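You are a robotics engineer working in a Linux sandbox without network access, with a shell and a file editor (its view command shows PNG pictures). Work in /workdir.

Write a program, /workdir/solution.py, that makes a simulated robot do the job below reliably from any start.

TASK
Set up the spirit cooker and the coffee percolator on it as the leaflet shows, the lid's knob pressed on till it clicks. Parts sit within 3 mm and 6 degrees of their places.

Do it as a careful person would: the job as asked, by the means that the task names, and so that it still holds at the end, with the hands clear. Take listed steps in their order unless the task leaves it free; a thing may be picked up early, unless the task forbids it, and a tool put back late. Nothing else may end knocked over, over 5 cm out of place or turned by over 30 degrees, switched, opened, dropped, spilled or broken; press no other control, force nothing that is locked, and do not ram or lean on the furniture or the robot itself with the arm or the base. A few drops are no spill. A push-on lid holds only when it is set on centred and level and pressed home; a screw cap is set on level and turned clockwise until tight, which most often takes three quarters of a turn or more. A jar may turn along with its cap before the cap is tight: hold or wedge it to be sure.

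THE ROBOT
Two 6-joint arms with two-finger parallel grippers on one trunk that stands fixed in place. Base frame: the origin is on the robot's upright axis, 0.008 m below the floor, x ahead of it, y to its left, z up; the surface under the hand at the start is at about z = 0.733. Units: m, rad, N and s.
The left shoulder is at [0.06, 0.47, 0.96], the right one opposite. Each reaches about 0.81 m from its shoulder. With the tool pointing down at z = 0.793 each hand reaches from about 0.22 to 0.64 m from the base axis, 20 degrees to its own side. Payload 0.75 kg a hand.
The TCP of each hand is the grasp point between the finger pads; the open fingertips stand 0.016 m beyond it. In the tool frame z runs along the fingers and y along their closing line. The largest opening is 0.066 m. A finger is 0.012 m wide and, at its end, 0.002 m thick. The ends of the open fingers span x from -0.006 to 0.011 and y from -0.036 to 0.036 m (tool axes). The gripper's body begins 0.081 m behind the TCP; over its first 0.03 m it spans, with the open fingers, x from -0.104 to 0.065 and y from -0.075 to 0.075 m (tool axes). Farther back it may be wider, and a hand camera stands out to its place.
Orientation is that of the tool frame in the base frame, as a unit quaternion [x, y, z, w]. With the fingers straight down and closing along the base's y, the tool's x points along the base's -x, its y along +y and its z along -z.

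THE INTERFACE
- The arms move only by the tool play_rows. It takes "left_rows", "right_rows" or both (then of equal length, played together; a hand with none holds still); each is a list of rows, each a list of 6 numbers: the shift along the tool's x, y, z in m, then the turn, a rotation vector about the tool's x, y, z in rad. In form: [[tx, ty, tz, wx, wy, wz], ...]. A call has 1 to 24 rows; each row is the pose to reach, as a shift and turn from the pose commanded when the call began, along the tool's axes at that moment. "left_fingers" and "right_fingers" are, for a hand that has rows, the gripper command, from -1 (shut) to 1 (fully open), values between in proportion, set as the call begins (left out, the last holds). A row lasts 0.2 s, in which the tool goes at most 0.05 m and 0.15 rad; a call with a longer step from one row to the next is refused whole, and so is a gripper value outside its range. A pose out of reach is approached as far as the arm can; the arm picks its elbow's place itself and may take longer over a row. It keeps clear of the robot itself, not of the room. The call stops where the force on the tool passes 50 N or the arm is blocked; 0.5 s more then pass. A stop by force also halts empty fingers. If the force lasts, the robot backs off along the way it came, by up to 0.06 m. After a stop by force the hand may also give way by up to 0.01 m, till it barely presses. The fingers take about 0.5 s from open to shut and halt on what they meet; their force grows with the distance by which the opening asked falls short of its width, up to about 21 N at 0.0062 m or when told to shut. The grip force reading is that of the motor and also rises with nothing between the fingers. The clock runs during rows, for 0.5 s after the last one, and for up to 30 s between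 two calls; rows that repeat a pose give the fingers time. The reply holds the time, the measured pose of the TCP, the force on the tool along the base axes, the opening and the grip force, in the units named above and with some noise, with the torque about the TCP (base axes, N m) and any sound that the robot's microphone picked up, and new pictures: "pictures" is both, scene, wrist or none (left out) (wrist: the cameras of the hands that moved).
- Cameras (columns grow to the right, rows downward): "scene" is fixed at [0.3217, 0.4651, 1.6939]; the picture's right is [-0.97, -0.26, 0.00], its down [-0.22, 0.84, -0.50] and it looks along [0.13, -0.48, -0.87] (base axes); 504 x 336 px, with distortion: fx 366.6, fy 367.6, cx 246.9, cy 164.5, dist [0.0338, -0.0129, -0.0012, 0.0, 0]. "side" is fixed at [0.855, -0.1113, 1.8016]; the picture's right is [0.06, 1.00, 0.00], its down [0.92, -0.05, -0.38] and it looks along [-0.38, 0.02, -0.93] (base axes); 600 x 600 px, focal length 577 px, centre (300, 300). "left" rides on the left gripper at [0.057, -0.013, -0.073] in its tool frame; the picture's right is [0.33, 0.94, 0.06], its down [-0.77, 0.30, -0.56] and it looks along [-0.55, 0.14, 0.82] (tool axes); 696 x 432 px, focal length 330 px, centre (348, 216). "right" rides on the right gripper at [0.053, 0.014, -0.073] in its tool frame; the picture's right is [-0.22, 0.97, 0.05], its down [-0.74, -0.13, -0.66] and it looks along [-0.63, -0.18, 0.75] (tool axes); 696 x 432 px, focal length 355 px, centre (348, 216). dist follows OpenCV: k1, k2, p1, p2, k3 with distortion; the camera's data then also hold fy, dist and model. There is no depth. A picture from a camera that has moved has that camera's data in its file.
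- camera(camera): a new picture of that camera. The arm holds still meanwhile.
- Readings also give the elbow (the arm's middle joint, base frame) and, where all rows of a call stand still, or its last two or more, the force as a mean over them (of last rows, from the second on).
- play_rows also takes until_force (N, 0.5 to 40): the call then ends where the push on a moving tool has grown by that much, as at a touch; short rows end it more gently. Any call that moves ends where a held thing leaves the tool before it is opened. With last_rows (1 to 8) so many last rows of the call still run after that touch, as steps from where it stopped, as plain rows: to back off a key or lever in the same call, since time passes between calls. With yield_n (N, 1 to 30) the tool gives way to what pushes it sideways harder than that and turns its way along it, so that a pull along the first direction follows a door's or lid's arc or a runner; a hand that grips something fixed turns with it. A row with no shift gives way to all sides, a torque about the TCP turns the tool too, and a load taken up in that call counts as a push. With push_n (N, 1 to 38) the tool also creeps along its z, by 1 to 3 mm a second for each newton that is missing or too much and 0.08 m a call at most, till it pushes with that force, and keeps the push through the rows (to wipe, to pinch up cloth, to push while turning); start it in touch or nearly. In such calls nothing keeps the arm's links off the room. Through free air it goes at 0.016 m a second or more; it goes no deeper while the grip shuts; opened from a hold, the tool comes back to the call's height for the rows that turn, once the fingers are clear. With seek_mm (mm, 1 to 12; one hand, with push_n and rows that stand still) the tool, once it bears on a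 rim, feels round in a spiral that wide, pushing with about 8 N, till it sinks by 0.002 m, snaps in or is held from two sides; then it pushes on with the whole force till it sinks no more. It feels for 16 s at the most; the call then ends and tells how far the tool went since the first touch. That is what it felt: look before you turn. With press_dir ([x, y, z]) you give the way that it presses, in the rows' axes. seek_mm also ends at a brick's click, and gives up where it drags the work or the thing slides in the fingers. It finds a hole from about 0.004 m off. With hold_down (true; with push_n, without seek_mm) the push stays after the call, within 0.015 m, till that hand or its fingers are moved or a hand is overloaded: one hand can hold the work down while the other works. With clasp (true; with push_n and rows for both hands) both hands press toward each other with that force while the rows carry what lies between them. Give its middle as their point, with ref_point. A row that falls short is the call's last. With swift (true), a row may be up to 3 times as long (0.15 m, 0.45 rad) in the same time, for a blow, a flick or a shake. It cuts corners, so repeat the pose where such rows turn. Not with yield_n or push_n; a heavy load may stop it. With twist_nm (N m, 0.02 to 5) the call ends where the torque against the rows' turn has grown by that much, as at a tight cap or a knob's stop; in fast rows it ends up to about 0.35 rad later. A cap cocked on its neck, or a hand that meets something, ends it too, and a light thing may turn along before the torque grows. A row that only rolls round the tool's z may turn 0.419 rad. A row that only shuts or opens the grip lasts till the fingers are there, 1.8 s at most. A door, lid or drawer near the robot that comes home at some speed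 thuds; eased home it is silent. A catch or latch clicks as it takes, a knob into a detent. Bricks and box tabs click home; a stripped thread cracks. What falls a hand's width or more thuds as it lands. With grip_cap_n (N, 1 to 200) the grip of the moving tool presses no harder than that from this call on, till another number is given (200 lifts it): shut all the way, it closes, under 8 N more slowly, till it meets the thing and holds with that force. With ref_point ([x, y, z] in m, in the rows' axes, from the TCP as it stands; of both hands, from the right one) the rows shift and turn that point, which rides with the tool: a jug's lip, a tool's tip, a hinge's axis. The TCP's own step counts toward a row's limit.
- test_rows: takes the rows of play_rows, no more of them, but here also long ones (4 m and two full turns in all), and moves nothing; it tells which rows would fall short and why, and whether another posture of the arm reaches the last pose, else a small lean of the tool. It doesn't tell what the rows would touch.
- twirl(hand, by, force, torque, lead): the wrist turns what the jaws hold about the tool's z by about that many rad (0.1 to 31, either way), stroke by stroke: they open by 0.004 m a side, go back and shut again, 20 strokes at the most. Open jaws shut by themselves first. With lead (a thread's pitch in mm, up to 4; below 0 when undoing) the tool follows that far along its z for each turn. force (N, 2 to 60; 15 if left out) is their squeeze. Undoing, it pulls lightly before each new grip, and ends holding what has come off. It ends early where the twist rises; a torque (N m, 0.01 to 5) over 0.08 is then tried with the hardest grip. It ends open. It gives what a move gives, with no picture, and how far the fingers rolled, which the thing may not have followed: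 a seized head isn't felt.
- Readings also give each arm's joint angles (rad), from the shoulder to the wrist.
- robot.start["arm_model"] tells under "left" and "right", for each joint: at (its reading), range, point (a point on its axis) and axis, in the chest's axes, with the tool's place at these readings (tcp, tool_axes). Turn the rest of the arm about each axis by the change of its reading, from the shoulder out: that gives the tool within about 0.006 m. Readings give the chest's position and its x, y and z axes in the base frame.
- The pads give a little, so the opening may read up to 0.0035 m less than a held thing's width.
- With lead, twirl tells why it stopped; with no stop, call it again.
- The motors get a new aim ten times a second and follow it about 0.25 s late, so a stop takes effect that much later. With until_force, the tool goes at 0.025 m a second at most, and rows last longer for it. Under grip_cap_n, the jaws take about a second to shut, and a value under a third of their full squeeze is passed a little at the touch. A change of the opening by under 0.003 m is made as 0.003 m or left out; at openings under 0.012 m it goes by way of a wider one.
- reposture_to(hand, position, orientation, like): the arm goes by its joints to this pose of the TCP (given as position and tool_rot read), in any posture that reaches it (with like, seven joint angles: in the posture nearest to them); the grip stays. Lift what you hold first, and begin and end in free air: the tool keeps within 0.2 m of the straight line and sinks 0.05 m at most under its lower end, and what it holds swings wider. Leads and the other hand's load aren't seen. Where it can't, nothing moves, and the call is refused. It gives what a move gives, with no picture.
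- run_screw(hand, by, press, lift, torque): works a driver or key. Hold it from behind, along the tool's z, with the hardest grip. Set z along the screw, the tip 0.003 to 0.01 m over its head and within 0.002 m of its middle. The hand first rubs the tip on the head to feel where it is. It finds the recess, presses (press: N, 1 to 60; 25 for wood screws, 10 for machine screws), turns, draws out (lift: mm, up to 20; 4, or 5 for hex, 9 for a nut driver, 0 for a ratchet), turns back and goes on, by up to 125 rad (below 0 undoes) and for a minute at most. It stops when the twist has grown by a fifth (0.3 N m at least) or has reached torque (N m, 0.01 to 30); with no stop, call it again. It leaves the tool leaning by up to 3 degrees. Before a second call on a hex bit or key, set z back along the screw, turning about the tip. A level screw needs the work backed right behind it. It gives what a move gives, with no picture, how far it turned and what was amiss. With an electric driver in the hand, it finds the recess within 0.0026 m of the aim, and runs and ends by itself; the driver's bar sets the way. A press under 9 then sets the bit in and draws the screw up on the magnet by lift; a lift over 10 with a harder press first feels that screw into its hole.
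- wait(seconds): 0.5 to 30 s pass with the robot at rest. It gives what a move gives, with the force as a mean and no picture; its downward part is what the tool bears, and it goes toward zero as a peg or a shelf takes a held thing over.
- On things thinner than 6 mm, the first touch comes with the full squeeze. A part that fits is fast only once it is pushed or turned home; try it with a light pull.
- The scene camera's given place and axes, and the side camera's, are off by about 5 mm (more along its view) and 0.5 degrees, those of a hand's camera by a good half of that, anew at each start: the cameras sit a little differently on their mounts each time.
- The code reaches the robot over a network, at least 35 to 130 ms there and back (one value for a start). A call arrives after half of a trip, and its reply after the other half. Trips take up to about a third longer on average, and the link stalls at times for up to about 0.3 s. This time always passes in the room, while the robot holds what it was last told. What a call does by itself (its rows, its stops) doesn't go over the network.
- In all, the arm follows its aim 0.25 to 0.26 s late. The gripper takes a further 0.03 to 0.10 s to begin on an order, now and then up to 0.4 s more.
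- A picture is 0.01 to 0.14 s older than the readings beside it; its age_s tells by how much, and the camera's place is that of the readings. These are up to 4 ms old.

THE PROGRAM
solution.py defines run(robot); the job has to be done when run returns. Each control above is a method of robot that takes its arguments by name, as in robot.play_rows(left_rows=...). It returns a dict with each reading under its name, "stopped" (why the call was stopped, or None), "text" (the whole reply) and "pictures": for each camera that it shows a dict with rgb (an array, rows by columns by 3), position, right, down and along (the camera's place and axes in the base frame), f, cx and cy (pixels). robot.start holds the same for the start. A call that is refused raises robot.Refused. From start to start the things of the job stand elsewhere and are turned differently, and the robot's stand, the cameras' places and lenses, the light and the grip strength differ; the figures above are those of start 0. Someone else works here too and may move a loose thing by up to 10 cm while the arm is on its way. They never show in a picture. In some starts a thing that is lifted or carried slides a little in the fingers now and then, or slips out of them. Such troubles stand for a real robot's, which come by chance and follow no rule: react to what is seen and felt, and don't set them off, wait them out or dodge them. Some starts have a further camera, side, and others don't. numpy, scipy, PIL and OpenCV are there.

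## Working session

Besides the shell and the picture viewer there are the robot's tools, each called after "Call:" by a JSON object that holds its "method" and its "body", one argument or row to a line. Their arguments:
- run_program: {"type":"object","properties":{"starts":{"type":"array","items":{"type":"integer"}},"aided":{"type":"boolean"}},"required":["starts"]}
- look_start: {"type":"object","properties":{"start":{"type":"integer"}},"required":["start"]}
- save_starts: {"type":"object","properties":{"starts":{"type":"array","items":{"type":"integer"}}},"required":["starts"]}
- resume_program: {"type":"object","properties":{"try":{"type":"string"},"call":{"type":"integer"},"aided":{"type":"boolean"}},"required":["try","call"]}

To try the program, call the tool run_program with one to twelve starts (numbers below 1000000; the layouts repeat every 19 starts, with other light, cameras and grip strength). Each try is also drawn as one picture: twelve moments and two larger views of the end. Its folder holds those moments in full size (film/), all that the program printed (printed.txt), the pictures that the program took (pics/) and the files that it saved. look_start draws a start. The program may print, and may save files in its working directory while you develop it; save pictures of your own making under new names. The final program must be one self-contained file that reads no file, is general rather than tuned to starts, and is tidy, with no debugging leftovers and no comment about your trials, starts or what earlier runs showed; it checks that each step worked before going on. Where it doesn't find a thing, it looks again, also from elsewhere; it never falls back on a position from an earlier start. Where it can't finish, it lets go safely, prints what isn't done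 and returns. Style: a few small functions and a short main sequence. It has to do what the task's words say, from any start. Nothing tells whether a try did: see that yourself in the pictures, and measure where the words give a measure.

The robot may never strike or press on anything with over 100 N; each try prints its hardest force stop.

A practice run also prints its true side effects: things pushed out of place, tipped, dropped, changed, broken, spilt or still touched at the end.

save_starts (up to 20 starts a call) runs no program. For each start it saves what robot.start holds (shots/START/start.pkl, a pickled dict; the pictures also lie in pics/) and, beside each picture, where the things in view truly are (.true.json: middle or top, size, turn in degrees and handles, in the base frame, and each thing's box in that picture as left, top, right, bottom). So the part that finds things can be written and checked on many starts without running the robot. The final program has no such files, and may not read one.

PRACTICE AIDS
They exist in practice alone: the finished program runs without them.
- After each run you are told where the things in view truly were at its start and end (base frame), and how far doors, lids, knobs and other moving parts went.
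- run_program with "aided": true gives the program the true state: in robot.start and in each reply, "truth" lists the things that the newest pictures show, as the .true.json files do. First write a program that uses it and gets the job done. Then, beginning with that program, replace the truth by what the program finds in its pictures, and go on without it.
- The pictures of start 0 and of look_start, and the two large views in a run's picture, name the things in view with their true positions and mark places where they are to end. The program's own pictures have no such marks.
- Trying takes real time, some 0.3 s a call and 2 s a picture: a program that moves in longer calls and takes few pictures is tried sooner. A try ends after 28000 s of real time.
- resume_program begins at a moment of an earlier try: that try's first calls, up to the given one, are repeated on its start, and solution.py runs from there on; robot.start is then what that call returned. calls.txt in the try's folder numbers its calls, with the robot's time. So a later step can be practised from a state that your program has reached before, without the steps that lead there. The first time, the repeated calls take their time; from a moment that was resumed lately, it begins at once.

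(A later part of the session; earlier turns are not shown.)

Call:
{"method": "run_program", "body": {
  "starts": [0,2,3,5,8,10,11,14,17],
  "aided": true
}}

```text
start 0: the program crashed; ended at 371 s after 276 calls; force stops 0; side effects: none; picture: runs/017_start0/film.png
truly, at the start (base frame, m): spirit cooker base middle [0.6, -0.064, 0.759], turned -32.0 degrees; brass spirit burner middle [0.416, 0.038, 0.755], turned -22.0 degrees; pot rest middle [0.423, 0.244, 0.766], turned 9.0 degrees; pot rest middle [0.414, 0.199, 0.766], turned -1.0 degrees; pot rest middle [0.417, 0.148, 0.766], turned -7.0 degrees; orange wind shield middle [0.621, 0.243, 0.766], turned -41.0 degrees; blue percolator pot middle [0.458, -0.283, 0.782], turned 153.0 degrees; percolator stem middle [0.728, -0.421, 0.778], turned 7.0 degrees; percolator basket middle [0.388, -0.44, 0.753], turned 11.0 degrees; percolator lid middle [0.517, -0.441, 0.751], turned -142.0 degrees; amber lid knob middle [0.418, -0.087, 0.745], turned -93.0 degrees
truly, at the end (base frame, m): spirit cooker base middle [0.425, 0.015, 0.759], turned -32.0 degrees; brass spirit burner middle [0.425, 0.015, 0.768], turned -67.0 degrees; pot rest middle [0.449, 0.052, 0.798], turned 59.0 degrees; pot rest middle [0.446, -0.025, 0.798], turned -62.0 degrees; pot rest middle [0.417, 0.148, 0.766], turned -7.0 degrees; orange wind shield middle [0.621, 0.243, 0.766], turned -41.0 degrees; blue percolator pot middle [0.458, -0.283, 0.782], turned 153.0 degrees; percolator stem middle [0.728, -0.421, 0.778], turned 7.0 degrees; percolator basket middle [0.388, -0.44, 0.753], turned 11.0 degrees; percolator lid middle [0.517, -0.441, 0.751], turned -142.0 degrees; amber lid knob middle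 [0.399, -0.156, 0.745], turned -45.0 degrees
Traceback (most recent call last):
  File "solution.py", line 1498, in run
    try:_run(w)
        ~~~~^^^
  File "solution.py", line 1381, in run
    if not advance(scene):
           ~~~~~~~^^^^^^^
  File "solution.py", line 1369, in advance
    (move_base if part.kind is BASE else assemble)(scene, part)
    ~~~~~~~~~~~~~~~~~~~~~~~~~~~~~~~~~~~~~~~~~~~~~~^^^^^^^^^^^^^
  File "solution.py", line 1474, in g
    try:r=f(*a,**k)
          ~^^^^^^^^
  File "solution.py", line 1314, in assemble
    carry(scene, part, scene.part(part.kind.seat[0]), destinations)
    ~~~~~^^^^^^^^^^^^^^^^^^^^^^^^^^^^^^^^^^^^^^^^^^^^^^^^^^^^^^^^^^
  File "solution.py", line 1248, in carry
    pick(scene, arm, part, grip)
    ~~~~^^^^^^^^^^^^^^^^^^^^^^^^
  File "solution.py", line 1474, in g
    try:r=f(*a,**k)
          ~^^^^^^^^
  File "solution.py", line 1168, in pick
    sight(scene, arm, part)
    ~~~~~^^^^^^^^^^^^^^^^^^
  File "solution.py", line 1153, in sight
    scene.look(arm)
    ~~~~~~~~~~^^^^^
  File "solution.py", line 656, in look
    return Sight(self, arm).study()
           ~~~~~~~~~~~~~~~~~~~~~~^^
  File "solution.py", line 1463, in study_
    P_('  look',n,s.arm.side,'call',_S['n'],'%.1fs'%(_t.time()-t0),'scale %.4f table %.4f'%(s.belief.scale,s.scene.table.pose[2,3]),'missing',[p.kind.name for p in s.scene.parts if not p.found]);P_(report_(s,_S['truth']))
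                                                                                                                                                                                                      ~~~~~~~^^^^^^^^^^^^^^^
  File "solution.py", line 1459, in report_
    out.append('      %s%d %s %.2f/%d%s'%(p.kind.name.split()[-1],s.scene.parts.index(p),'ok' if r else '--' if p.found else 'LOST',sc,ln,' MOVED'*lo+' miss%d'%p.misses*(p.misses>0))+((' step%s'%mm_(d[:3])+' %.1fdeg'%np.degrees(norm(d[3:]))) if r else '')+true_(p,T))
                                                                                                                                                      ~~~~~~~~~~~~~~~~~~^^~~~~~~~~~~~
TypeError: can't multiply sequence by non-int of type 'numpy.bool'

start 2: the program crashed; ended at 378 s after 279 calls; force stops 0; side effects: brew screen is still touched; picture: runs/017_start2/film.png
truly, at the start (base frame, m): spirit cooker base middle [0.534, -0.02, 0.744], turned -159.0 degrees; brass spirit burner middle [0.435, 0.434, 0.74], turned -101.0 degrees; pot rest middle [0.32, 0.31, 0.751], turned 12.0 degrees; pot rest middle [0.331, 0.283, 0.751], turned 6.0 degrees; pot rest middle [0.322, 0.262, 0.751], turned 6.0 degrees; orange wind shield middle [0.51, 0.247, 0.751], turned -61.0 degrees; blue percolator pot middle [0.64, -0.208, 0.766], turned -105.0 degrees; percolator stem middle [0.485, -0.244, 0.762], turned -134.0 degrees; percolator basket middle [0.353, -0.041, 0.738], turned -127.0 degrees; percolator lid middle [0.683, -0.381, 0.737], turned 48.0 degrees; amber lid knob middle [0.364, 0.14, 0.73], turned 101.0 degrees
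truly, at the end (base frame, m): spirit cooker base middle [0.358, 0.001, 0.744], turned -162.0 degrees; brass spirit burner middle [0.359, 0.0, 0.753], turned -115.0 degrees; pot rest middle [0.371, -0.04, 0.781], turned -72.0 degrees; pot rest middle [0.386, 0.032, 0.781], turned 48.0 degrees; pot rest middle [0.317, 0.01, 0.781], turned 168.0 degrees; orange wind shield middle [0.357, 0.002, 0.8], turned -28.0 degrees; blue percolator pot middle [0.64, -0.208, 0.766], turned -105.0 degrees; percolator stem middle [0.485, -0.244, 0.762], turned -134.0 degrees; percolator basket middle [0.407, -0.159, 0.738], turned -131.0 degrees; percolator lid middle [0.683, -0.381, 0.737], turned 48.0 degrees; amber lid knob middle [0.364, 0.14, 0.73], turned 101.0 degrees; leaflet middle [0.834, 0.02, 0.859], turned -87.0 degrees
())
  File "solution.py", line 1498, in run
    try:_run(w)
        ~~~~^^^
  File "solution.py", line 1381, in run
    if not advance(scene):
           ~~~~~~~^^^^^^^
  File "solution.py", line 1369, in advance
    (move_base if part.kind is BASE else assemble)(scene, part)
    ~~~~~~~~~~~~~~~~~~~~~~~~~~~~~~~~~~~~~~~~~~~~~~^^^^^^^^^^^^^
  File "solution.py", line 1474, in g
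    try:r=f(*a,**k)
          ~^^^^^^^^
  File "solution.py", line 1314, in assemble
    carry(scene, part, scene.part(part.kind.seat[0]), destinations)
    ~~~~~^^^^^^^^^^^^^^^^^^^^^^^^^^^^^^^^^^^^^^^^^^^^^^^^^^^^^^^^^^
  File "solution.py", line 1250, in carry
    place(scene, arm, part, bearer, *places(scene, part))
    ~~~~~^^^^^^^^^^^^^^^^^^^^^^^^^^^^^^^^^^^^^^^^^^^^^^^^
  File "solution.py", line 1474, in g
    try:r=f(*a,**k)
          ~^^^^^^^^
  File "solution.py", line 1228, in place
    view(scene, other, part.pose[:3, 3], .24,
    ~~~~^^^^^^^^^^^^^^^^^^^^^^^^^^^^^^^^^^^^^
         lambda ray: 6 * (ray[:, 2] + .6) ** 2 - 3 * abs(ray @ part.pose[:3, 1]) * (kind is REST))
         ^^^^^^^^^^^^^^^^^^^^^^^^^^^^^^^^^^^^^^^^^^^^^^^^^^^^^^^^^^^^^^^^^^^^^^^^^^^^^^^^^^^^^^^^^
  File "solution.py", line 1474, in g
    try:r=f(*a,**k)
          ~^^^^^^^^
  File "solution.py", line 1077, in view
    return scene.look(arm)
           ~~~~~~~~~~^^^^^
  File "solution.py", line 656, in look
    return Sight(self, arm).study()
           ~~~~~~~~~~~~~~~~~~~~~~^^
  File "solution.py", line 1463, in study_
    P_('  look',n,s.arm.side,'call',_S['n'],'%.1fs'%(_t.time()-t0),'scale %.4f table %.4f'%(s.belief.scale,s.scene.table.pose[2,3]),'missing',[p.kind.name for p in s.scene.parts if not p.found]);P_(report_(s,_S['truth']))
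                                                                                                                                                                                                      ~~~~~~~^^^^^^^^^^^^^^^
  File "solution.py", line 1459, in report_
    out.append('      %s%d %s %.2f/%d%s'%(p.kind.name.split()[-1],s.scene.parts.index(p),'ok' if r else '--' if p.found else 'LOST',sc,ln,' MOVED'*lo+' miss%d'%p.misses*(p.misses>0))+((' step%s'%mm_(d[:3])+' %.1fdeg'%np.degrees(norm(d[3:]))) if r else '')+true_(p,T))
                                                                                                                                                      ~~~~~~~~~~~~~~~~~~^^~~~~~~~~~~~
TypeError: can't multiply sequence by non-int of type 'numpy.bool'

start 3: the program crashed; ended at 126 s after 59 calls; force stops 0; side effects: none; picture: runs/017_start3/film.png
truly, at the start (base frame, m): spirit cooker base middle [0.548, -0.121, 0.753], turned -4.0 degrees; brass spirit burner middle [0.397, -0.463, 0.749], turned 136.0 degrees; pot rest middle [0.287, 0.185, 0.76], turned -8.0 degrees; pot rest middle [0.287, 0.146, 0.76], turned -2.0 degrees; pot rest middle [0.288, 0.078, 0.76], turned 3.0 degrees; orange wind shield middle [0.564, -0.46, 0.76], turned -56.0 degrees; blue percolator pot middle [0.578, 0.114, 0.775], turned 35.0 degrees; percolator stem middle [0.326, -0.25, 0.771], turned 61.0 degrees; percolator basket middle [0.361, -0.071, 0.747], turned 37.0 degrees; percolator lid middle [0.476, -0.305, 0.746], turned -22.0 degrees; amber lid knob middle [0.276, 0.033, 0.739], turned 38.0 degrees
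truly, at the end (base frame, m): spirit cooker base middle [0.611, -0.159, 0.753], turned -4.0 degrees; brass spirit burner middle [0.397, -0.463, 0.749], turned 136.0 degrees; pot rest middle [0.287, 0.185, 0.76], turned -8.0 degrees; pot rest middle [0.287, 0.146, 0.76], turned -2.0 degrees; pot rest middle [0.288, 0.078, 0.76], turned 3.0 degrees; orange wind shield middle [0.564, -0.46, 0.76], turned -56.0 degrees; blue percolator pot middle [0.578, 0.114, 0.775], turned 35.0 degrees; percolator stem middle [0.326, -0.25, 0.771], turned 61.0 degrees; percolator basket middle [0.421, 0.156, 0.747], turned 142.0 degrees; percolator lid middle [0.476, -0.305, 0.746], turned -22.0 degrees; amber lid knob middle [0.276, 0.033, 0.739], turned 38.0 degrees; leaflet middle [0.809, -0.19, 0.851], turned -86.0 degrees
Traceback (most recent call last):
  File "solution.py", line 1498, in run
    try:_run(w)
        ~~~~^^^
  File "solution.py", line 1381, in run
    if not advance(scene):
           ~~~~~~~^^^^^^^
  File "solution.py", line 1369, in advance
    (move_base if part.kind is BASE else assemble)(scene, part)
    ~~~~~~~~~~~~~~~~~~~~~~~~~~~~~~~~~~~~~~~~~~~~~~^^^^^^^^^^^^^
  File "solution.py", line 1474, in g
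    try:r=f(*a,**k)
          ~^^^^^^^^
  File "solution.py", line 1266, in move_base
    pick(scene, arm, base, grip)
    ~~~~^^^^^^^^^^^^^^^^^^^^^^^^
  File "solution.py", line 1474, in g
    try:r=f(*a,**k)
          ~^^^^^^^^
  File "solution.py", line 1171, in pick
    sight(scene, arm, part)
    ~~~~~^^^^^^^^^^^^^^^^^^
  File "solution.py", line 1153, in sight
    scene.look(arm)
    ~~~~~~~~~~^^^^^
  File "solution.py", line 656, in look
    return Sight(self, arm).study()
           ~~~~~~~~~~~~~~~~~~~~~~^^
  File "solution.py", line 1463, in study_
    P_('  look',n,s.arm.side,'call',_S['n'],'%.1fs'%(_t.time()-t0),'scale %.4f table %.4f'%(s.belief.scale,s.scene.table.pose[2,3]),'missing',[p.kind.name for p in s.scene.parts if not p.found]);P_(report_(s,_S['truth']))
                                                                                                                                                                                                      ~~~~~~~^^^^^^^^^^^^^^^
  File "solution.py", line 1459, in report_
    out.append('      %s%d %s %.2f/%d%s'%(p.kind.name.split()[-1],s.scene.parts.index(p),'ok' if r else '--' if p.found else 'LOST',sc,ln,' MOVED'*lo+' miss%d'%p.misses*(p.misses>0))+((' step%s'%mm_(d[:3])+' %.1fdeg'%np.degrees(norm(d[3:]))) if r else '')+true_(p,T))
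                                                                                                                                                      ~~~~~~~~~~~~~~~~~~^^~~~~~~~~~~~
TypeError: can't multiply sequence by non-int of type 'numpy.bool'

start 5: the program crashed; ended at 164 s after 97 calls; force stops 0; side effects: none; picture: runs/017_start5/film.png
truly, at the start (base frame, m): spirit cooker base middle [0.508, -0.029, 0.755], turned 110.0 degrees; brass spirit burner middle [0.273, 0.093, 0.751], turned 62.0 degrees; pot rest middle [0.296, 0.238, 0.762], turned -8.0 degrees; pot rest middle [0.286, 0.204, 0.762], turned 0.0 degrees; pot rest middle [0.293, 0.182, 0.762], turned 0.0 degrees; orange wind shield middle [0.472, 0.197, 0.762], turned 28.0 degrees; blue percolator pot middle [0.514, -0.221, 0.777], turned -172.0 degrees; percolator stem middle [0.365, -0.115, 0.773], turned 91.0 degrees; percolator basket middle [0.355, -0.45, 0.749], turned -91.0 degrees; percolator lid middle [0.479, -0.418, 0.748], turned 8.0 degrees; amber lid knob middle [0.351, -0.197, 0.741], turned -15.0 degrees
truly, at the end (base frame, m): spirit cooker base middle [0.401, 0.031, 0.755], turned 105.0 degrees; brass spirit burner middle [0.402, 0.03, 0.764], turned 81.0 degrees; pot rest middle [0.296, 0.238, 0.762], turned -8.0 degrees; pot rest middle [0.286, 0.204, 0.762], turned 0.0 degrees; pot rest middle [0.293, 0.182, 0.762], turned 0.0 degrees; orange wind shield middle [0.472, 0.197, 0.762], turned 28.0 degrees; blue percolator pot middle [0.514, -0.221, 0.777], turned -172.0 degrees; percolator stem middle [0.365, -0.115, 0.773], turned 91.0 degrees; percolator basket middle [0.355, -0.45, 0.749], turned -91.0 degrees; percolator lid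 middle [0.479, -0.418, 0.748], turned 8.0 degrees; amber lid knob middle [0.351, -0.197, 0.741], turned -15.0 degrees

  File "solution.py", line 1498, in run
    try:_run(w)
        ~~~~^^^
  File "solution.py", line 1381, in run
    if not advance(scene):
           ~~~~~~~^^^^^^^
  File "solution.py", line 1369, in advance
    (move_base if part.kind is BASE else assemble)(scene, part)
    ~~~~~~~~~~~~~~~~~~~~~~~~~~~~~~~~~~~~~~~~~~~~~~^^^^^^^^^^^^^
  File "solution.py", line 1474, in g
    try:r=f(*a,**k)
          ~^^^^^^^^
  File "solution.py", line 1314, in assemble
    carry(scene, part, scene.part(part.kind.seat[0]), destinations)
    ~~~~~^^^^^^^^^^^^^^^^^^^^^^^^^^^^^^^^^^^^^^^^^^^^^^^^^^^^^^^^^^
  File "solution.py", line 1248, in carry
    pick(scene, arm, part, grip)
    ~~~~^^^^^^^^^^^^^^^^^^^^^^^^
  File "solution.py", line 1474, in g
    try:r=f(*a,**k)
          ~^^^^^^^^
  File "solution.py", line 1166, in pick
    view(scene, arm, apply(part.pose, [0, 0, .025]), .17, lambda ray: -5 * abs(ray @ part.pose[:3, 1]).clip(0, .6))
    ~~~~^^^^^^^^^^^^^^^^^^^^^^^^^^^^^^^^^^^^^^^^^^^^^^^^^^^^^^^^^^^^^^^^^^^^^^^^^^^^^^^^^^^^^^^^^^^^^^^^^^^^^^^^^^^
  File "solution.py", line 1474, in g
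    try:r=f(*a,**k)
          ~^^^^^^^^
  File "solution.py", line 1077, in view
    return scene.look(arm)
           ~~~~~~~~~~^^^^^
  File "solution.py", line 656, in look
    return Sight(self, arm).study()
           ~~~~~~~~~~~~~~~~~~~~~~^^
  File "solution.py", line 1463, in study_
    P_('  look',n,s.arm.side,'call',_S['n'],'%.1fs'%(_t.time()-t0),'scale %.4f table %.4f'%(s.belief.scale,s.scene.table.pose[2,3]),'missing',[p.kind.name for p in s.scene.parts if not p.found]);P_(report_(s,_S['truth']))
                                                                                                                                                                                                      ~~~~~~~^^^^^^^^^^^^^^^
  File "solution.py", line 1459, in report_
    out.append('      %s%d %s %.2f/%d%s'%(p.kind.name.split()[-1],s.scene.parts.index(p),'ok' if r else '--' if p.found else 'LOST',sc,ln,' MOVED'*lo+' miss%d'%p.misses*(p.misses>0))+((' step%s'%mm_(d[:3])+' %.1fdeg'%np.degrees(norm(d[3:]))) if r else '')+true_(p,T))
                                                                                                                                                      ~~~~~~~~~~~~~~~~~~^^~~~~~~~~~~~
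TypeError: can't multiply sequence by non-int of type 'numpy.bool'

start 8: the program crashed; ended at 65 s after 15 calls; force stops 0; side effects: none; picture: runs/017_start8/film.png
truly, at the start (base frame, m): spirit cooker base middle [0.541, -0.061, 0.759], turned 81.0 degrees; brass spirit burner middle [0.362, -0.065, 0.755], turned 41.0 degrees; pot rest middle [0.386, 0.214, 0.766], turned -5.0 degrees; pot rest middle [0.394, 0.171, 0.766], turned 14.0 degrees; pot rest middle [0.395, 0.122, 0.766], turned 8.0 degrees; orange wind shield middle [0.608, -0.309, 0.766], turned -46.0 degrees; blue percolator pot middle [0.392, -0.331, 0.781], turned -70.0 degrees; percolator stem middle [0.589, 0.143, 0.777], turned 32.0 degrees; percolator basket middle [0.401, -0.523, 0.753], turned -136.0 degrees; percolator lid middle [0.628, -0.493, 0.752], turned 52.0 degrees; amber lid knob middle [0.387, -0.164, 0.745], turned 69.0 degrees
truly, at the end (base frame, m): spirit cooker base middle [0.541, -0.061, 0.759], turned 81.0 degrees; brass spirit burner middle [0.362, -0.065, 0.755], turned 41.0 degrees; pot rest middle [0.386, 0.214, 0.766], turned -5.0 degrees; pot rest middle [0.394, 0.171, 0.766], turned 14.0 degrees; pot rest middle [0.395, 0.122, 0.766], turned 8.0 degrees; orange wind shield middle [0.608, -0.309, 0.766], turned -46.0 degrees; blue percolator pot middle [0.392, -0.331, 0.781], turned -70.0 degrees; percolator stem middle [0.589, 0.143, 0.777], turned 32.0 degrees; percolator basket middle [0.401, -0.523, 0.753], turned -136.0 degrees; percolator lid middle [0.628, -0.493, 0.752], turned 52.0 degrees; amber lid knob middle [0.387, -0.164, 0.745], turned 69.0 degrees
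Traceback (most recent call last):
  File "solution.py", line 1498, in run
    try:_run(w)
        ~~~~^^^
  File "solution.py", line 1381, in run
    if not advance(scene):
           ~~~~~~~^^^^^^^
  File "solution.py", line 1358, in advance
    survey(scene)
    ~~~~~~^^^^^^^
  File "solution.py", line 1474, in g
    try:r=f(*a,**k)
          ~^^^^^^^^
  File "solution.py", line 1114, in survey
    view(scene, arm, apply(scene.table.pose, [x, y, .02]), distance, dislike)
    ~~~~^^^^^^^^^^^^^^^^^^^^^^^^^^^^^^^^^^^^^^^^^^^^^^^^^^^^^^^^^^^^^^^^^^^^^
  File "solution.py", line 1474, in g
    try:r=f(*a,**k)
          ~^^^^^^^^
  File "solution.py", line 1077, in view
    return scene.look(arm)
           ~~~~~~~~~~^^^^^
  File "solution.py", line 656, in look
    return Sight(self, arm).study()
           ~~~~~~~~~~~~~~~~~~~~~~^^
  File "solution.py", line 1463, in study_
    P_('  look',n,s.arm.side,'call',_S['n'],'%.1fs'%(_t.time()-t0),'scale %.4f table %.4f'%(s.belief.scale,s.scene.table.pose[2,3]),'missing',[p.kind.name for p in s.scene.parts if not p.found]);P_(report_(s,_S['truth']))
                                                                                                                                                                                                      ~~~~~~~^^^^^^^^^^^^^^^
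  File "solution.py", line 1459, in report_
    out.append('      %s%d %s %.2f/%d%s'%(p.kind.name.split()[-1],s.scene.parts.index(p),'ok' if r else '--' if p.found else 'LOST',sc,ln,' MOVED'*lo+' miss%d'%p.misses*(p.misses>0))+((' step%s'%mm_(d[:3])+' %.1fdeg'%np.degrees(norm(d[3:]))) if r else '')+true_(p,T))
                                                                                                                                                      ~~~~~~~~~~~~~~~~~~^^~~~~~~~~~~~
TypeError: can't multiply sequence by non-int of type 'numpy.bool'

start 10: the program crashed; ended at 308 s after 230 calls; force stops 0; side effects: the hand isn't clear of brew rest1; picture: runs/017_start10/film.png
truly, at the start (base frame, m): spirit cooker base middle [0.565, -0.012, 0.745], turned -120.0 degrees; brass spirit burner middle [0.562, -0.41, 0.741], turned 70.0 degrees; pot rest middle [0.36, 0.326, 0.753], turned -12.0 degrees; pot rest middle [0.368, 0.243, 0.753], turned 4.0 degrees; pot rest middle [0.352, 0.199, 0.753], turned -13.0 degrees; orange wind shield middle [0.521, -0.27, 0.753], turned -123.0 degrees; blue percolator pot middle [0.645, 0.318, 0.769], turned 31.0 degrees; percolator stem middle [0.359, -0.225, 0.764], turned 81.0 degrees; percolator basket middle [0.372, -0.028, 0.739], turned 157.0 degrees; percolator lid middle [0.401, -0.411, 0.738], turned 162.0 degrees; amber lid knob middle [0.347, -0.107, 0.731], turned -65.0 degrees
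truly, at the end (base frame, m): spirit cooker base middle [0.376, 0.026, 0.745], turned -101.0 degrees; brass spirit burner middle [0.376, 0.026, 0.755], turned 41.0 degrees; pot rest middle [0.419, 0.018, 0.784], turned -11.0 degrees; pot rest middle [0.362, 0.068, 0.784], turned 109.0 degrees; pot rest middle [0.352, 0.199, 0.753], turned -13.0 degrees; orange wind shield middle [0.521, -0.27, 0.753], turned -123.0 degrees; blue percolator pot middle [0.645, 0.318, 0.769], turned 31.0 degrees; percolator stem middle [0.359, -0.225, 0.764], turned 81.0 degrees; percolator basket middle [0.485, 0.201, 0.739], turned -175.0 degrees; percolator lid middle [0.401, -0.411, 0.738], turned 162.0 degrees; amber lid knob middle [0.347, -0.107, 0.731], turned -65.0 degrees
Traceback (most recent call last):
  File "solution.py", line 1498, in run
    try:_run(w)
        ~~~~^^^
  File "solution.py", line 1381, in run
    if not advance(scene):
           ~~~~~~~^^^^^^^
  File "solution.py", line 1369, in advance
    (move_base if part.kind is BASE else assemble)(scene, part)
    ~~~~~~~~~~~~~~~~~~~~~~~~~~~~~~~~~~~~~~~~~~~~~~^^^^^^^^^^^^^
  File "solution.py", line 1474, in g
    try:r=f(*a,**k)
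          ~^^^^^^^^
  File "solution.py", line 1314, in assemble
    carry(scene, part, scene.part(part.kind.seat[0]), destinations)
    ~~~~~^^^^^^^^^^^^^^^^^^^^^^^^^^^^^^^^^^^^^^^^^^^^^^^^^^^^^^^^^^
  File "solution.py", line 1251, in carry
    let_go(scene, arm, bearer)
    ~~~~~~^^^^^^^^^^^^^^^^^^^^
  File "solution.py", line 1474, in g
    try:r=f(*a,**k)
          ~^^^^^^^^
  File "solution.py", line 1200, in let_go
    scene.look(arm)
    ~~~~~~~~~~^^^^^
  File "solution.py", line 656, in look
    return Sight(self, arm).study()
           ~~~~~~~~~~~~~~~~~~~~~~^^
  File "solution.py", line 1463, in study_
    P_('  look',n,s.arm.side,'call',_S['n'],'%.1fs'%(_t.time()-t0),'scale %.4f table %.4f'%(s.belief.scale,s.scene.table.pose[2,3]),'missing',[p.kind.name for p in s.scene.parts if not p.found]);P_(report_(s,_S['truth']))
                                                                                                                                                                                                      ~~~~~~~^^^^^^^^^^^^^^^
  File "solution.py", line 1459, in report_
    out.append('      %s%d %s %.2f/%d%s'%(p.kind.name.split()[-1],s.scene.parts.index(p),'ok' if r else '--' if p.found else 'LOST',sc,ln,' MOVED'*lo+' miss%d'%p.misses*(p.misses>0))+((' step%s'%mm_(d[:3])+' %.1fdeg'%np.degrees(norm(d[3:]))) if r else '')+true_(p,T))
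                                                                                                                                                      ~~~~~~~~~~~~~~~~~~^^~~~~~~~~~~~
TypeError: can't multiply sequence by non-int of type 'numpy.bool'

start 11: the program crashed; ended at 23 s after 6 calls; force stops 0; side effects: none; picture: runs/017_start11/film.png
truly, at the start (base frame, m): spirit cooker base middle [0.411, -0.102, 0.76], turned -84.0 degrees; brass spirit burner middle [0.376, 0.077, 0.756], turned -42.0 degrees; pot rest middle [0.322, 0.286, 0.767], turned 19.0 degrees; pot rest middle [0.332, 0.239, 0.767], turned -12.0 degrees; pot rest middle [0.345, 0.162, 0.767], turned 13.0 degrees; orange wind shield middle [0.544, 0.16, 0.767], turned -176.0 degrees; blue percolator pot middle [0.582, -0.229, 0.783], turned 82.0 degrees; percolator stem middle [0.39, -0.419, 0.779], turned -175.0 degrees; percolator basket middle [0.503, -0.369, 0.754], turned -96.0 degrees; percolator lid middle [0.622, -0.379, 0.752], turned -10.0 degrees; amber lid knob middle [0.411, 0.222, 0.746], turned -17.0 degrees
truly, at the end (base frame, m): spirit cooker base middle [0.411, -0.102, 0.76], turned -84.0 degrees; brass spirit burner middle [0.376, 0.077, 0.756], turned -42.0 degrees; pot rest middle [0.322, 0.286, 0.767], turned 19.0 degrees; pot rest middle [0.332, 0.239, 0.767], turned -12.0 degrees; pot rest middle [0.345, 0.162, 0.767], turned 13.0 degrees; orange wind shield middle [0.544, 0.16, 0.767], turned -176.0 degrees; blue percolator pot middle [0.582, -0.229, 0.783], turned 82.0 degrees; percolator stem middle [0.39, -0.419, 0.779], turned -175.0 degrees; percolator basket middle [0.503, -0.369, 0.754], turned -96.0 degrees; percolator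 lid middle [0.622, -0.379, 0.752], turned -10.0 degrees; amber lid knob middle [0.411, 0.222, 0.746], turned -17.0 degrees
Traceback (most recent call last):
  File "solution.py", line 1498, in run
    try:_run(w)
        ~~~~^^^
  File "solution.py", line 1381, in run
    if not advance(scene):
           ~~~~~~~^^^^^^^
  File "solution.py", line 1358, in advance
    survey(scene)
    ~~~~~~^^^^^^^
  File "solution.py", line 1474, in g
    try:r=f(*a,**k)
          ~^^^^^^^^
  File "solution.py", line 1114, in survey
    view(scene, arm, apply(scene.table.pose, [x, y, .02]), distance, dislike)
    ~~~~^^^^^^^^^^^^^^^^^^^^^^^^^^^^^^^^^^^^^^^^^^^^^^^^^^^^^^^^^^^^^^^^^^^^^
  File "solution.py", line 1474, in g
    try:r=f(*a,**k)
          ~^^^^^^^^
  File "solution.py", line 1077, in view
    return scene.look(arm)
           ~~~~~~~~~~^^^^^
  File "solution.py", line 656, in look
    return Sight(self, arm).study()
           ~~~~~~~~~~~~~~~~~~~~~~^^
  File "solution.py", line 1463, in study_
    P_('  look',n,s.arm.side,'call',_S['n'],'%.1fs'%(_t.time()-t0),'scale %.4f table %.4f'%(s.belief.scale,s.scene.table.pose[2,3]),'missing',[p.kind.name for p in s.scene.parts if not p.found]);P_(report_(s,_S['truth']))
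                                                                                                                                                                                                      ~~~~~~~^^^^^^^^^^^^^^^
  File "solution.py", line 1459, in report_
    out.append('      %s%d %s %.2f/%d%s'%(p.kind.name.split()[-1],s.scene.parts.index(p),'ok' if r else '--' if p.found else 'LOST',sc,ln,' MOVED'*lo+' miss%d'%p.misses*(p.misses>0))+((' step%s'%mm_(d[:3])+' %.1fdeg'%np.degrees(norm(d[3:]))) if r else '')+true_(p,T))
                                                                                                                                                      ~~~~~~~~~~~~~~~~~~^^~~~~~~~~~~~
TypeError: can't multiply sequence by non-int of type 'numpy.bool'

start 14: the program crashed; ended at 37 s after 8 calls; force stops 0; side effects: none; picture: runs/017_start14/film.png
truly, at the start (base frame, m): spirit cooker base middle [0.546, -0.023, 0.75], turned 142.0 degrees; brass spirit burner middle [0.392, 0.148, 0.746], turned -174.0 degrees; pot rest middle [0.409, 0.354, 0.758], turned 6.0 degrees; pot rest middle [0.415, 0.305, 0.758], turned 2.0 degrees; pot rest middle [0.41, 0.264, 0.758], turned 7.0 degrees; orange wind shield middle [0.572, -0.229, 0.758], turned -115.0 degrees; blue percolator pot middle [0.366, -0.039, 0.773], turned -129.0 degrees; percolator stem middle [0.568, 0.224, 0.769], turned -36.0 degrees; percolator basket middle [0.581, -0.382, 0.744], turned -11.0 degrees; percolator lid middle [0.389, -0.185, 0.742], turned -104.0 degrees; amber lid knob middle [0.345, 0.088, 0.736], turned 7.0 degrees
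truly, at the end (base frame, m): spirit cooker base middle [0.546, -0.023, 0.75], turned 142.0 degrees; brass spirit burner middle [0.392, 0.148, 0.746], turned -174.0 degrees; pot rest middle [0.409, 0.354, 0.758], turned 6.0 degrees; pot rest middle [0.415, 0.305, 0.758], turned 2.0 degrees; pot rest middle [0.41, 0.264, 0.758], turned 7.0 degrees; orange wind shield middle [0.572, -0.229, 0.758], turned -115.0 degrees; blue percolator pot middle [0.366, -0.039, 0.773], turned -129.0 degrees; percolator stem middle [0.568, 0.224, 0.769], turned -36.0 degrees; percolator basket middle [0.581, -0.382, 0.744], turned -11.0 degrees; percolator lid middle [0.389, -0.185, 0.742], turned -104.0 degrees; amber lid knob middle [0.345, 0.088, 0.736], turned 7.0 degrees
Traceback (most recent call last):
  File "solution.py", line 1498, in run
    try:_run(w)
        ~~~~^^^
  File "solution.py", line 1381, in run
    if not advance(scene):
           ~~~~~~~^^^^^^^
  File "solution.py", line 1358, in advance
    survey(scene)
    ~~~~~~^^^^^^^
  File "solution.py", line 1474, in g
    try:r=f(*a,**k)
          ~^^^^^^^^
  File "solution.py", line 1114, in survey
    view(scene, arm, apply(scene.table.pose, [x, y, .02]), distance, dislike)
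    ~~~~^^^^^^^^^^^^^^^^^^^^^^^^^^^^^^^^^^^^^^^^^^^^^^^^^^^^^^^^^^^^^^^^^^^^^
  File "solution.py", line 1474, in g
    try:r=f(*a,**k)
          ~^^^^^^^^
  File "solution.py", line 1077, in view
    return scene.look(arm)
           ~~~~~~~~~~^^^^^
  File "solution.py", line 656, in look
    return Sight(self, arm).study()
           ~~~~~~~~~~~~~~~~~~~~~~^^
  File "solution.py", line 1463, in study_
    P_('  look',n,s.arm.side,'call',_S['n'],'%.1fs'%(_t.time()-t0),'scale %.4f table %.4f'%(s.belief.scale,s.scene.table.pose[2,3]),'missing',[p.kind.name for p in s.scene.parts if not p.found]);P_(report_(s,_S['truth']))
                                                                                                                                                                                                      ~~~~~~~^^^^^^^^^^^^^^^
  File "solution.py", line 1459, in report_
    out.append('      %s%d %s %.2f/%d%s'%(p.kind.name.split()[-1],s.scene.parts.index(p),'ok' if r else '--' if p.found else 'LOST',sc,ln,' MOVED'*lo+' miss%d'%p.misses*(p.misses>0))+((' step%s'%mm_(d[:3])+' %.1fdeg'%np.degrees(norm(d[3:]))) if r else '')+true_(p,T))
                                                                                                                                                      ~~~~~~~~~~~~~~~~~~^^~~~~~~~~~~~
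TypeError: can't multiply sequence by non-int of type 'numpy.bool'

start 17: the program crashed; ended at 76 s after 23 calls; force stops 0; side effects: none; picture: runs/017_start17/film.png
truly, at the start (base frame, m): spirit cooker base middle [0.368, -0.137, 0.754], turned -87.0 degrees; brass spirit burner middle [0.419, 0.116, 0.751], turned -74.0 degrees; pot rest middle [0.318, 0.161, 0.762], turned 14.0 degrees; pot rest middle [0.325, 0.14, 0.762], turned 12.0 degrees; pot rest middle [0.337, 0.098, 0.762], turned -1.0 degrees; orange wind shield middle [0.597, -0.29, 0.762], turned -74.0 degrees; blue percolator pot middle [0.541, -0.032, 0.777], turned 178.0 degrees; percolator stem middle [0.422, -0.256, 0.772], turned 109.0 degrees; percolator basket middle [0.523, -0.47, 0.749], turned 37.0 degrees; percolator lid middle [0.325, -0.479, 0.747], turned 167.0 degrees; amber lid knob middle [0.602, -0.165, 0.741], turned 157.0 degrees
truly, at the end (base frame, m): spirit cooker base middle [0.368, -0.137, 0.754], turned -87.0 degrees; brass spirit burner middle [0.419, 0.116, 0.751], turned -74.0 degrees; pot rest middle [0.318, 0.161, 0.762], turned 14.0 degrees; pot rest middle [0.325, 0.14, 0.762], turned 12.0 degrees; pot rest middle [0.337, 0.098, 0.762], turned -1.0 degrees; orange wind shield middle [0.597, -0.29, 0.762], turned -74.0 degrees; blue percolator pot middle [0.541, -0.032, 0.777], turned 178.0 degrees; percolator stem middle [0.422, -0.256, 0.772], turned 109.0 degrees; percolator basket middle [0.523, -0.47, 0.749], turned 37.0 degrees; percolator lid middle [0.325, -0.479, 0.747], turned 167.0 degrees; amber lid knob middle [0.602, -0.165, 0.741], turned 157.0 degrees
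Traceback (most recent call last):
  File "solution.py", line 1498, in run
    try:_run(w)
        ~~~~^^^
  File "solution.py", line 1381, in run
    if not advance(scene):
           ~~~~~~~^^^^^^^
  File "solution.py", line 1358, in advance
    survey(scene)
    ~~~~~~^^^^^^^
  File "solution.py", line 1474, in g
    try:r=f(*a,**k)
          ~^^^^^^^^
  File "solution.py", line 1114, in survey
    view(scene, arm, apply(scene.table.pose, [x, y, .02]), distance, dislike)
    ~~~~^^^^^^^^^^^^^^^^^^^^^^^^^^^^^^^^^^^^^^^^^^^^^^^^^^^^^^^^^^^^^^^^^^^^^
  File "solution.py", line 1474, in g
    try:r=f(*a,**k)
          ~^^^^^^^^
  File "solution.py", line 1077, in view
    return scene.look(arm)
           ~~~~~~~~~~^^^^^
  File "solution.py", line 656, in look
    return Sight(self, arm).study()
           ~~~~~~~~~~~~~~~~~~~~~~^^
  File "solution.py", line 1463, in study_
    P_('  look',n,s.arm.side,'call',_S['n'],'%.1fs'%(_t.time()-t0),'scale %.4f table %.4f'%(s.belief.scale,s.scene.table.pose[2,3]),'missing',[p.kind.name for p in s.scene.parts if not p.found]);P_(report_(s,_S['truth']))
                                                                                                                                                                                                      ~~~~~~~^^^^^^^^^^^^^^^
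  File "solution.py", line 1459, in report_
    out.append('      %s%d %s %.2f/%d%s'%(p.kind.name.split()[-1],s.scene.parts.index(p),'ok' if r else '--' if p.found else 'LOST',sc,ln,' MOVED'*lo+' miss%d'%p.misses*(p.misses>0))+((' step%s'%mm_(d[:3])+' %.1fdeg'%np.degrees(norm(d[3:]))) if r else '')+true_(p,T))
                                                                                                                                                      ~~~~~~~~~~~~~~~~~~^^~~~~~~~~~~~
TypeError: can't multiply sequence by non-int of type 'numpy.bool'
```

```bash
cd /workdir && ls && wc -l src/* dev.py build.py && cat dev.py && cat build.py
```

```text
an1.py
an2.py
an3.py
ba0.pkl
ba0.py
build.py
core.py
dev.py
e1.py
e2.py
e3.py
ed.py
lg.sh
lib0.py
m.py
old
ov.py
par.sh
pics
rp.py
runs
seg.sh
shots
shp.py
solution.py
src
start0
t.py
t10.py
t2.py
t5.py
t7.py
t8.py
t9.py
tb.py
tb2.py
tplan.py
v
vis0.py
x_mot.py
x_sat.py
x_servo.py
x_survey.py
   83 src/10_geometry.py
   92 src/20_solids.py
   62 src/30_kinds.py
   74 src/40_belief.py
  102 src/50_picture.py
  154 src/60_arm.py
  240 src/70_scene.py
  257 src/80_plan.py
  316 src/90_skills.py
  103 dev.py
   13 build.py
 1496 total
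# ---- development harness
import pickle as _pk, time as _t, copy as _cp, os as _os, traceback as _tb
np.set_printoptions(suppress=True, linewidth=220)
_F=[None];_S=dict(n=0,looks=0,truth=[],t=0,scene=None,fits=[])
def P_(*a):
    if _F[0] is None:_F[0]=open('out.txt','w');_os.makedirs('L',exist_ok=True)
    print(*a,file=_F[0],flush=True)
def mm_(v,k=1):return (np.asarray(v)*1e3).round(k).tolist()
def tau_(o,h):
    q=o[h+'_joint angles'][0]*(-1 if h=='left' else 1);r=np.array(o[h+'_position'])-[.06,.47 if h=='left' else -.47,.96]
    return (np.cross(r,o[h+'_force'])+o[h+'_wrist_torque'])@[-np.sin(q),np.cos(q),0]
class Wrap:
    def __init__(s,r):s.r=r;s.start=r.start;s.Refused=r.Refused
    def __deepcopy__(s,m):return None
    def __getattr__(s,n):
        def f(**k):
            o=getattr(s.r,n)(**k);_S['n']+=1
            if o.get('pictures') and 'truth' in o:_S['truth']=o['truth']
            if n!='camera':
                _S['t']=o.get('time_s');h='left' if 'left_rows' in k else 'right'
                ex=[l for l in o['text'].split('\n') if not l.startswith(('left_','right_','time_s','chest','truth','stops so')) and 'allow a turn' not in l]
                if 'time_s' in o:P_('   .',_S['n'],_S['t'],h[0],len(k.get(h+'_rows',[])),mm_(o[h+'_position']),o[h+'_force'],'w',mm_(o[h+'_width']),'S%.1f'%tau_(o,h),*ex)
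                _S.setdefault('raw',[]).append((_S['n'],k,{a:b for a,b in o.items() if a.startswith(h) or a=='time_s'}))
            return o
        return f
def state_(sc):
    fr=sc.belief.frames
    return dict(cov=sc.belief.cov.copy(),scale=sc.belief.scale,frames=[(f.local.copy(),f.joint.copy(),fr.index(f.parent) if f.parent else None) for f in fr],
      parts=[{k:_cp.copy(v) for k,v in vars(p).items() if isinstance(v,(bool,float,int,np.floating,np.bool_,np.ndarray))} for p in sc.parts],order=[fr.index(p) for p in sc.parts],
      scene={k:_cp.deepcopy(v) for k,v in vars(sc).items() if k not in('belief','table','arms','parts')},
      arms=[({k:_cp.copy(v) for k,v in vars(a).items() if isinstance(v,(float,int,str,np.ndarray))},sc.parts.index(a.load) if a.load else None) for a in sc.arms])
def restore_(sc,st):
    fr=sc.belief.frames;sc.belief.cov=st['cov'].copy();sc.belief.scale=st['scale'];vars(sc).update(st['scene'])
    for f,(l,j,p) in zip(fr,st['frames']):f.local,f.joint,f.parent=l,j,None if p is None else fr[p]
    if 'order' in st:sc.parts=[fr[i] for i in st['order']]
    for p,d in zip(sc.parts,st['parts']):vars(p).update(d)
    for a,(d,l) in zip(sc.arms,st['arms']):vars(a).update(d);a.load=None if l is None else sc.parts[l]
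def true_(p,T):
    c=apply(p.pose,np.array([5.9e-3*(p.kind is POT),0,p.kind.height/2])*p.belief.scale)
    t=min((t for t in T if t['name'].split()[-1]==p.kind.name.split()[-1]),key=lambda t:norm(c-t['centre']),default=None)
    return '' if t is None else ' d%s tilt %.0f/%s'%(mm_(c-t['centre'],0),np.degrees(tilt(p.pose)),t['tilt'])
def overlay_(v,seen,z=1):
    im=cv2.resize(v.picture.rgb.astype(np.uint8),None,fx=z,fy=z,interpolation=cv2.INTER_CUBIC)
    for p in v.scene.parts:
        if p.score:
            M=inv(v.arm.camera.pose)@p.pose;u=np.int32((v.picture.project(apply(M,v.outline(p.kind,p)(M)[:,:3]))+.5)*z)
            im[u[:,1],u[:,0]]=(0,255,0) if p in seen else (255,0,255) if p.found else (255,0,0)
    return np.ascontiguousarray(im[::-1,::-1])
_study,_track,_fit,_loosen=Sight.study,Sight.track,Picture.fit,Frame.loosen
def fit_(s,*a,**k):
    _S['fit']=_fit(s,*a,**k);return _S['fit']
def loosen_(s,*a,**k):
    _S['loose']=True;return _loosen(s,*a,**k)
def track_(s,p,*a,**k):
    _S['loose']=False;_S['fit']=None;b=inv(s.arm.camera.pose)@p.pose;r=_track(s,p,*a,**k);f=_S['fit']
    if f and f.length:_S['fits'].append((p,r,f.score,f.length,_S['loose'],to_vector(inv(b)@inv(s.arm.camera.pose)@p.pose)))
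    return r
def report_(s,T):
    out=[]
    for p,r,sc,ln,lo,d in _S['fits']:
        if r or not p.found or p.parent is not s.scene.table:
            out.append('      %s%d %s %.2f/%d%s'%(p.kind.name.split()[-1],s.scene.parts.index(p),'ok' if r else '--' if p.found else 'LOST',sc,ln,' MOVED'*lo+' miss%d'%p.misses*(p.misses>0))+((' step%s'%mm_(d[:3])+' %.1fdeg'%np.degrees(norm(d[3:]))) if r else '')+true_(p,T))
    return '\n'.join(out)
def study_(s,*a,**k):
    t0=_t.time();st=state_(s.scene);_S['fits']=[];seen=_study(s,*a,**k);n=_S['looks'];_S['looks']+=1
    P_('  look',n,s.arm.side,'call',_S['n'],'%.1fs'%(_t.time()-t0),'scale %.4f table %.4f'%(s.belief.scale,s.scene.table.pose[2,3]),'missing',[p.kind.name for p in s.scene.parts if not p.found]);P_(report_(s,_S['truth']))
    cv2.imwrite('L/%03d.jpg'%n,overlay_(s,seen)[...,::-1],[1,92])
    _pk.dump(dict(state=st,side=s.arm.side,rgb=cv2.imencode('.png',s.picture.rgb.astype(np.uint8))[1],f=s.picture.focal,truth=_S['truth']),open('L/%03d.pkl'%n,'wb'))
    return seen
Sight.track,Picture.fit,Frame.loosen=track_,fit_,loosen_
def _trace(name):
    f=globals()[name]
    def g(*a,**k):
        lab=' '.join(x.kind.name if isinstance(x,Part) else x.side for x in a if isinstance(x,(Part,Arm)));t0=_t.time()
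        if name in('assemble','move_base','press_knob','set_aside'):_pk.dump(state_(a[0]),open('L/at%d.pkl'%_S['n'],'wb'))
        P_(name,lab,'call',_S['n'])
        try:r=f(*a,**k)
        except Trouble as e:P_('TROUBLE in',name,e);raise
        if name in('align','lower'):
            pt=a[2]
            P_(' =>',name,mm_(apply(a[0].tool.pose,pt)-apply(a[1],pt)),'rot',mm_(to_vector(inv(a[1])@a[0].tool.pose)[3:],0))
        if name=='choose_transfer':P_(' =>',r[0].side,'lean %.2f'%tilt(r[1]@DOWN),'%.1fs'%(_t.time()-t0))
        if name=='assemble':P_(' => seat error',mm_(seat_error(*a)))
        return r
    globals()[name]=g
for _n in 'survey align lower pick place let_go move_base assemble view choose_transfer press_knob set_aside inspect lift'.split():
    if _n in globals():_trace(_n)
_run=run
def run(robot):
    Sight.study=study_;t0=_t.time();P_('start')
    w=Wrap(robot)
    if 'RESUME_' in globals():
        import base64,zlib
        st,w.start,_S['n']=_pk.loads(zlib.decompress(base64.b64decode(RESUME_)));init=Scene.__init__
        def init_(s,r):
            init(s,r);restore_(s,st);o=r.wait(seconds=.5)
            for a in s.arms:a.read(o)
            for p,d in zip(s.parts,st['parts']):
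                if 'votes' not in d:p.confirmed=True;p.votes[0]=1
        Scene.__init__=init_
    try:_run(w)
    except Exception:P_(_tb.format_exc());raise
    finally:_pk.dump(_S.get('raw'),open('raw.pkl','wb'));P_('END real %.0fs cpu %.0fs'%(_t.time()-t0,_t.process_time()))
import sys,glob
s='\n'.join(open(f).read().rstrip('\n')+'\n\n' for f in sorted(glob.glob('src/*.py'))).rstrip('\n')+'\n'
open('core.py','w').write(s)
if len(sys.argv)>1 and sys.argv[1]=='dev':
    s+='\n\n'+open('dev.py').read()
    for f in sys.argv[2:]:
        if '@' not in f:s+='\n\n'+open(f).read();continue
        import pickle,base64,zlib
        run,name,*call=f.split('@');d=glob.glob(f'runs/{run}*')[0];st=pickle.load(open(f'{d}/L/{name}.pkl','rb'))
        start=pickle.load(open('shots/0/start.pkl','rb'))
        for p in start['pictures'].values():del p['rgb']
        s+='\nRESUME_=%r\n'%base64.b64encode(zlib.compress(pickle.dumps((st.get('state',st),start,int(call[0] if call else name[2:])))))
if len(sys.argv)==1 or sys.argv[1]=='dev':open('solution.py','w').write(s)
```

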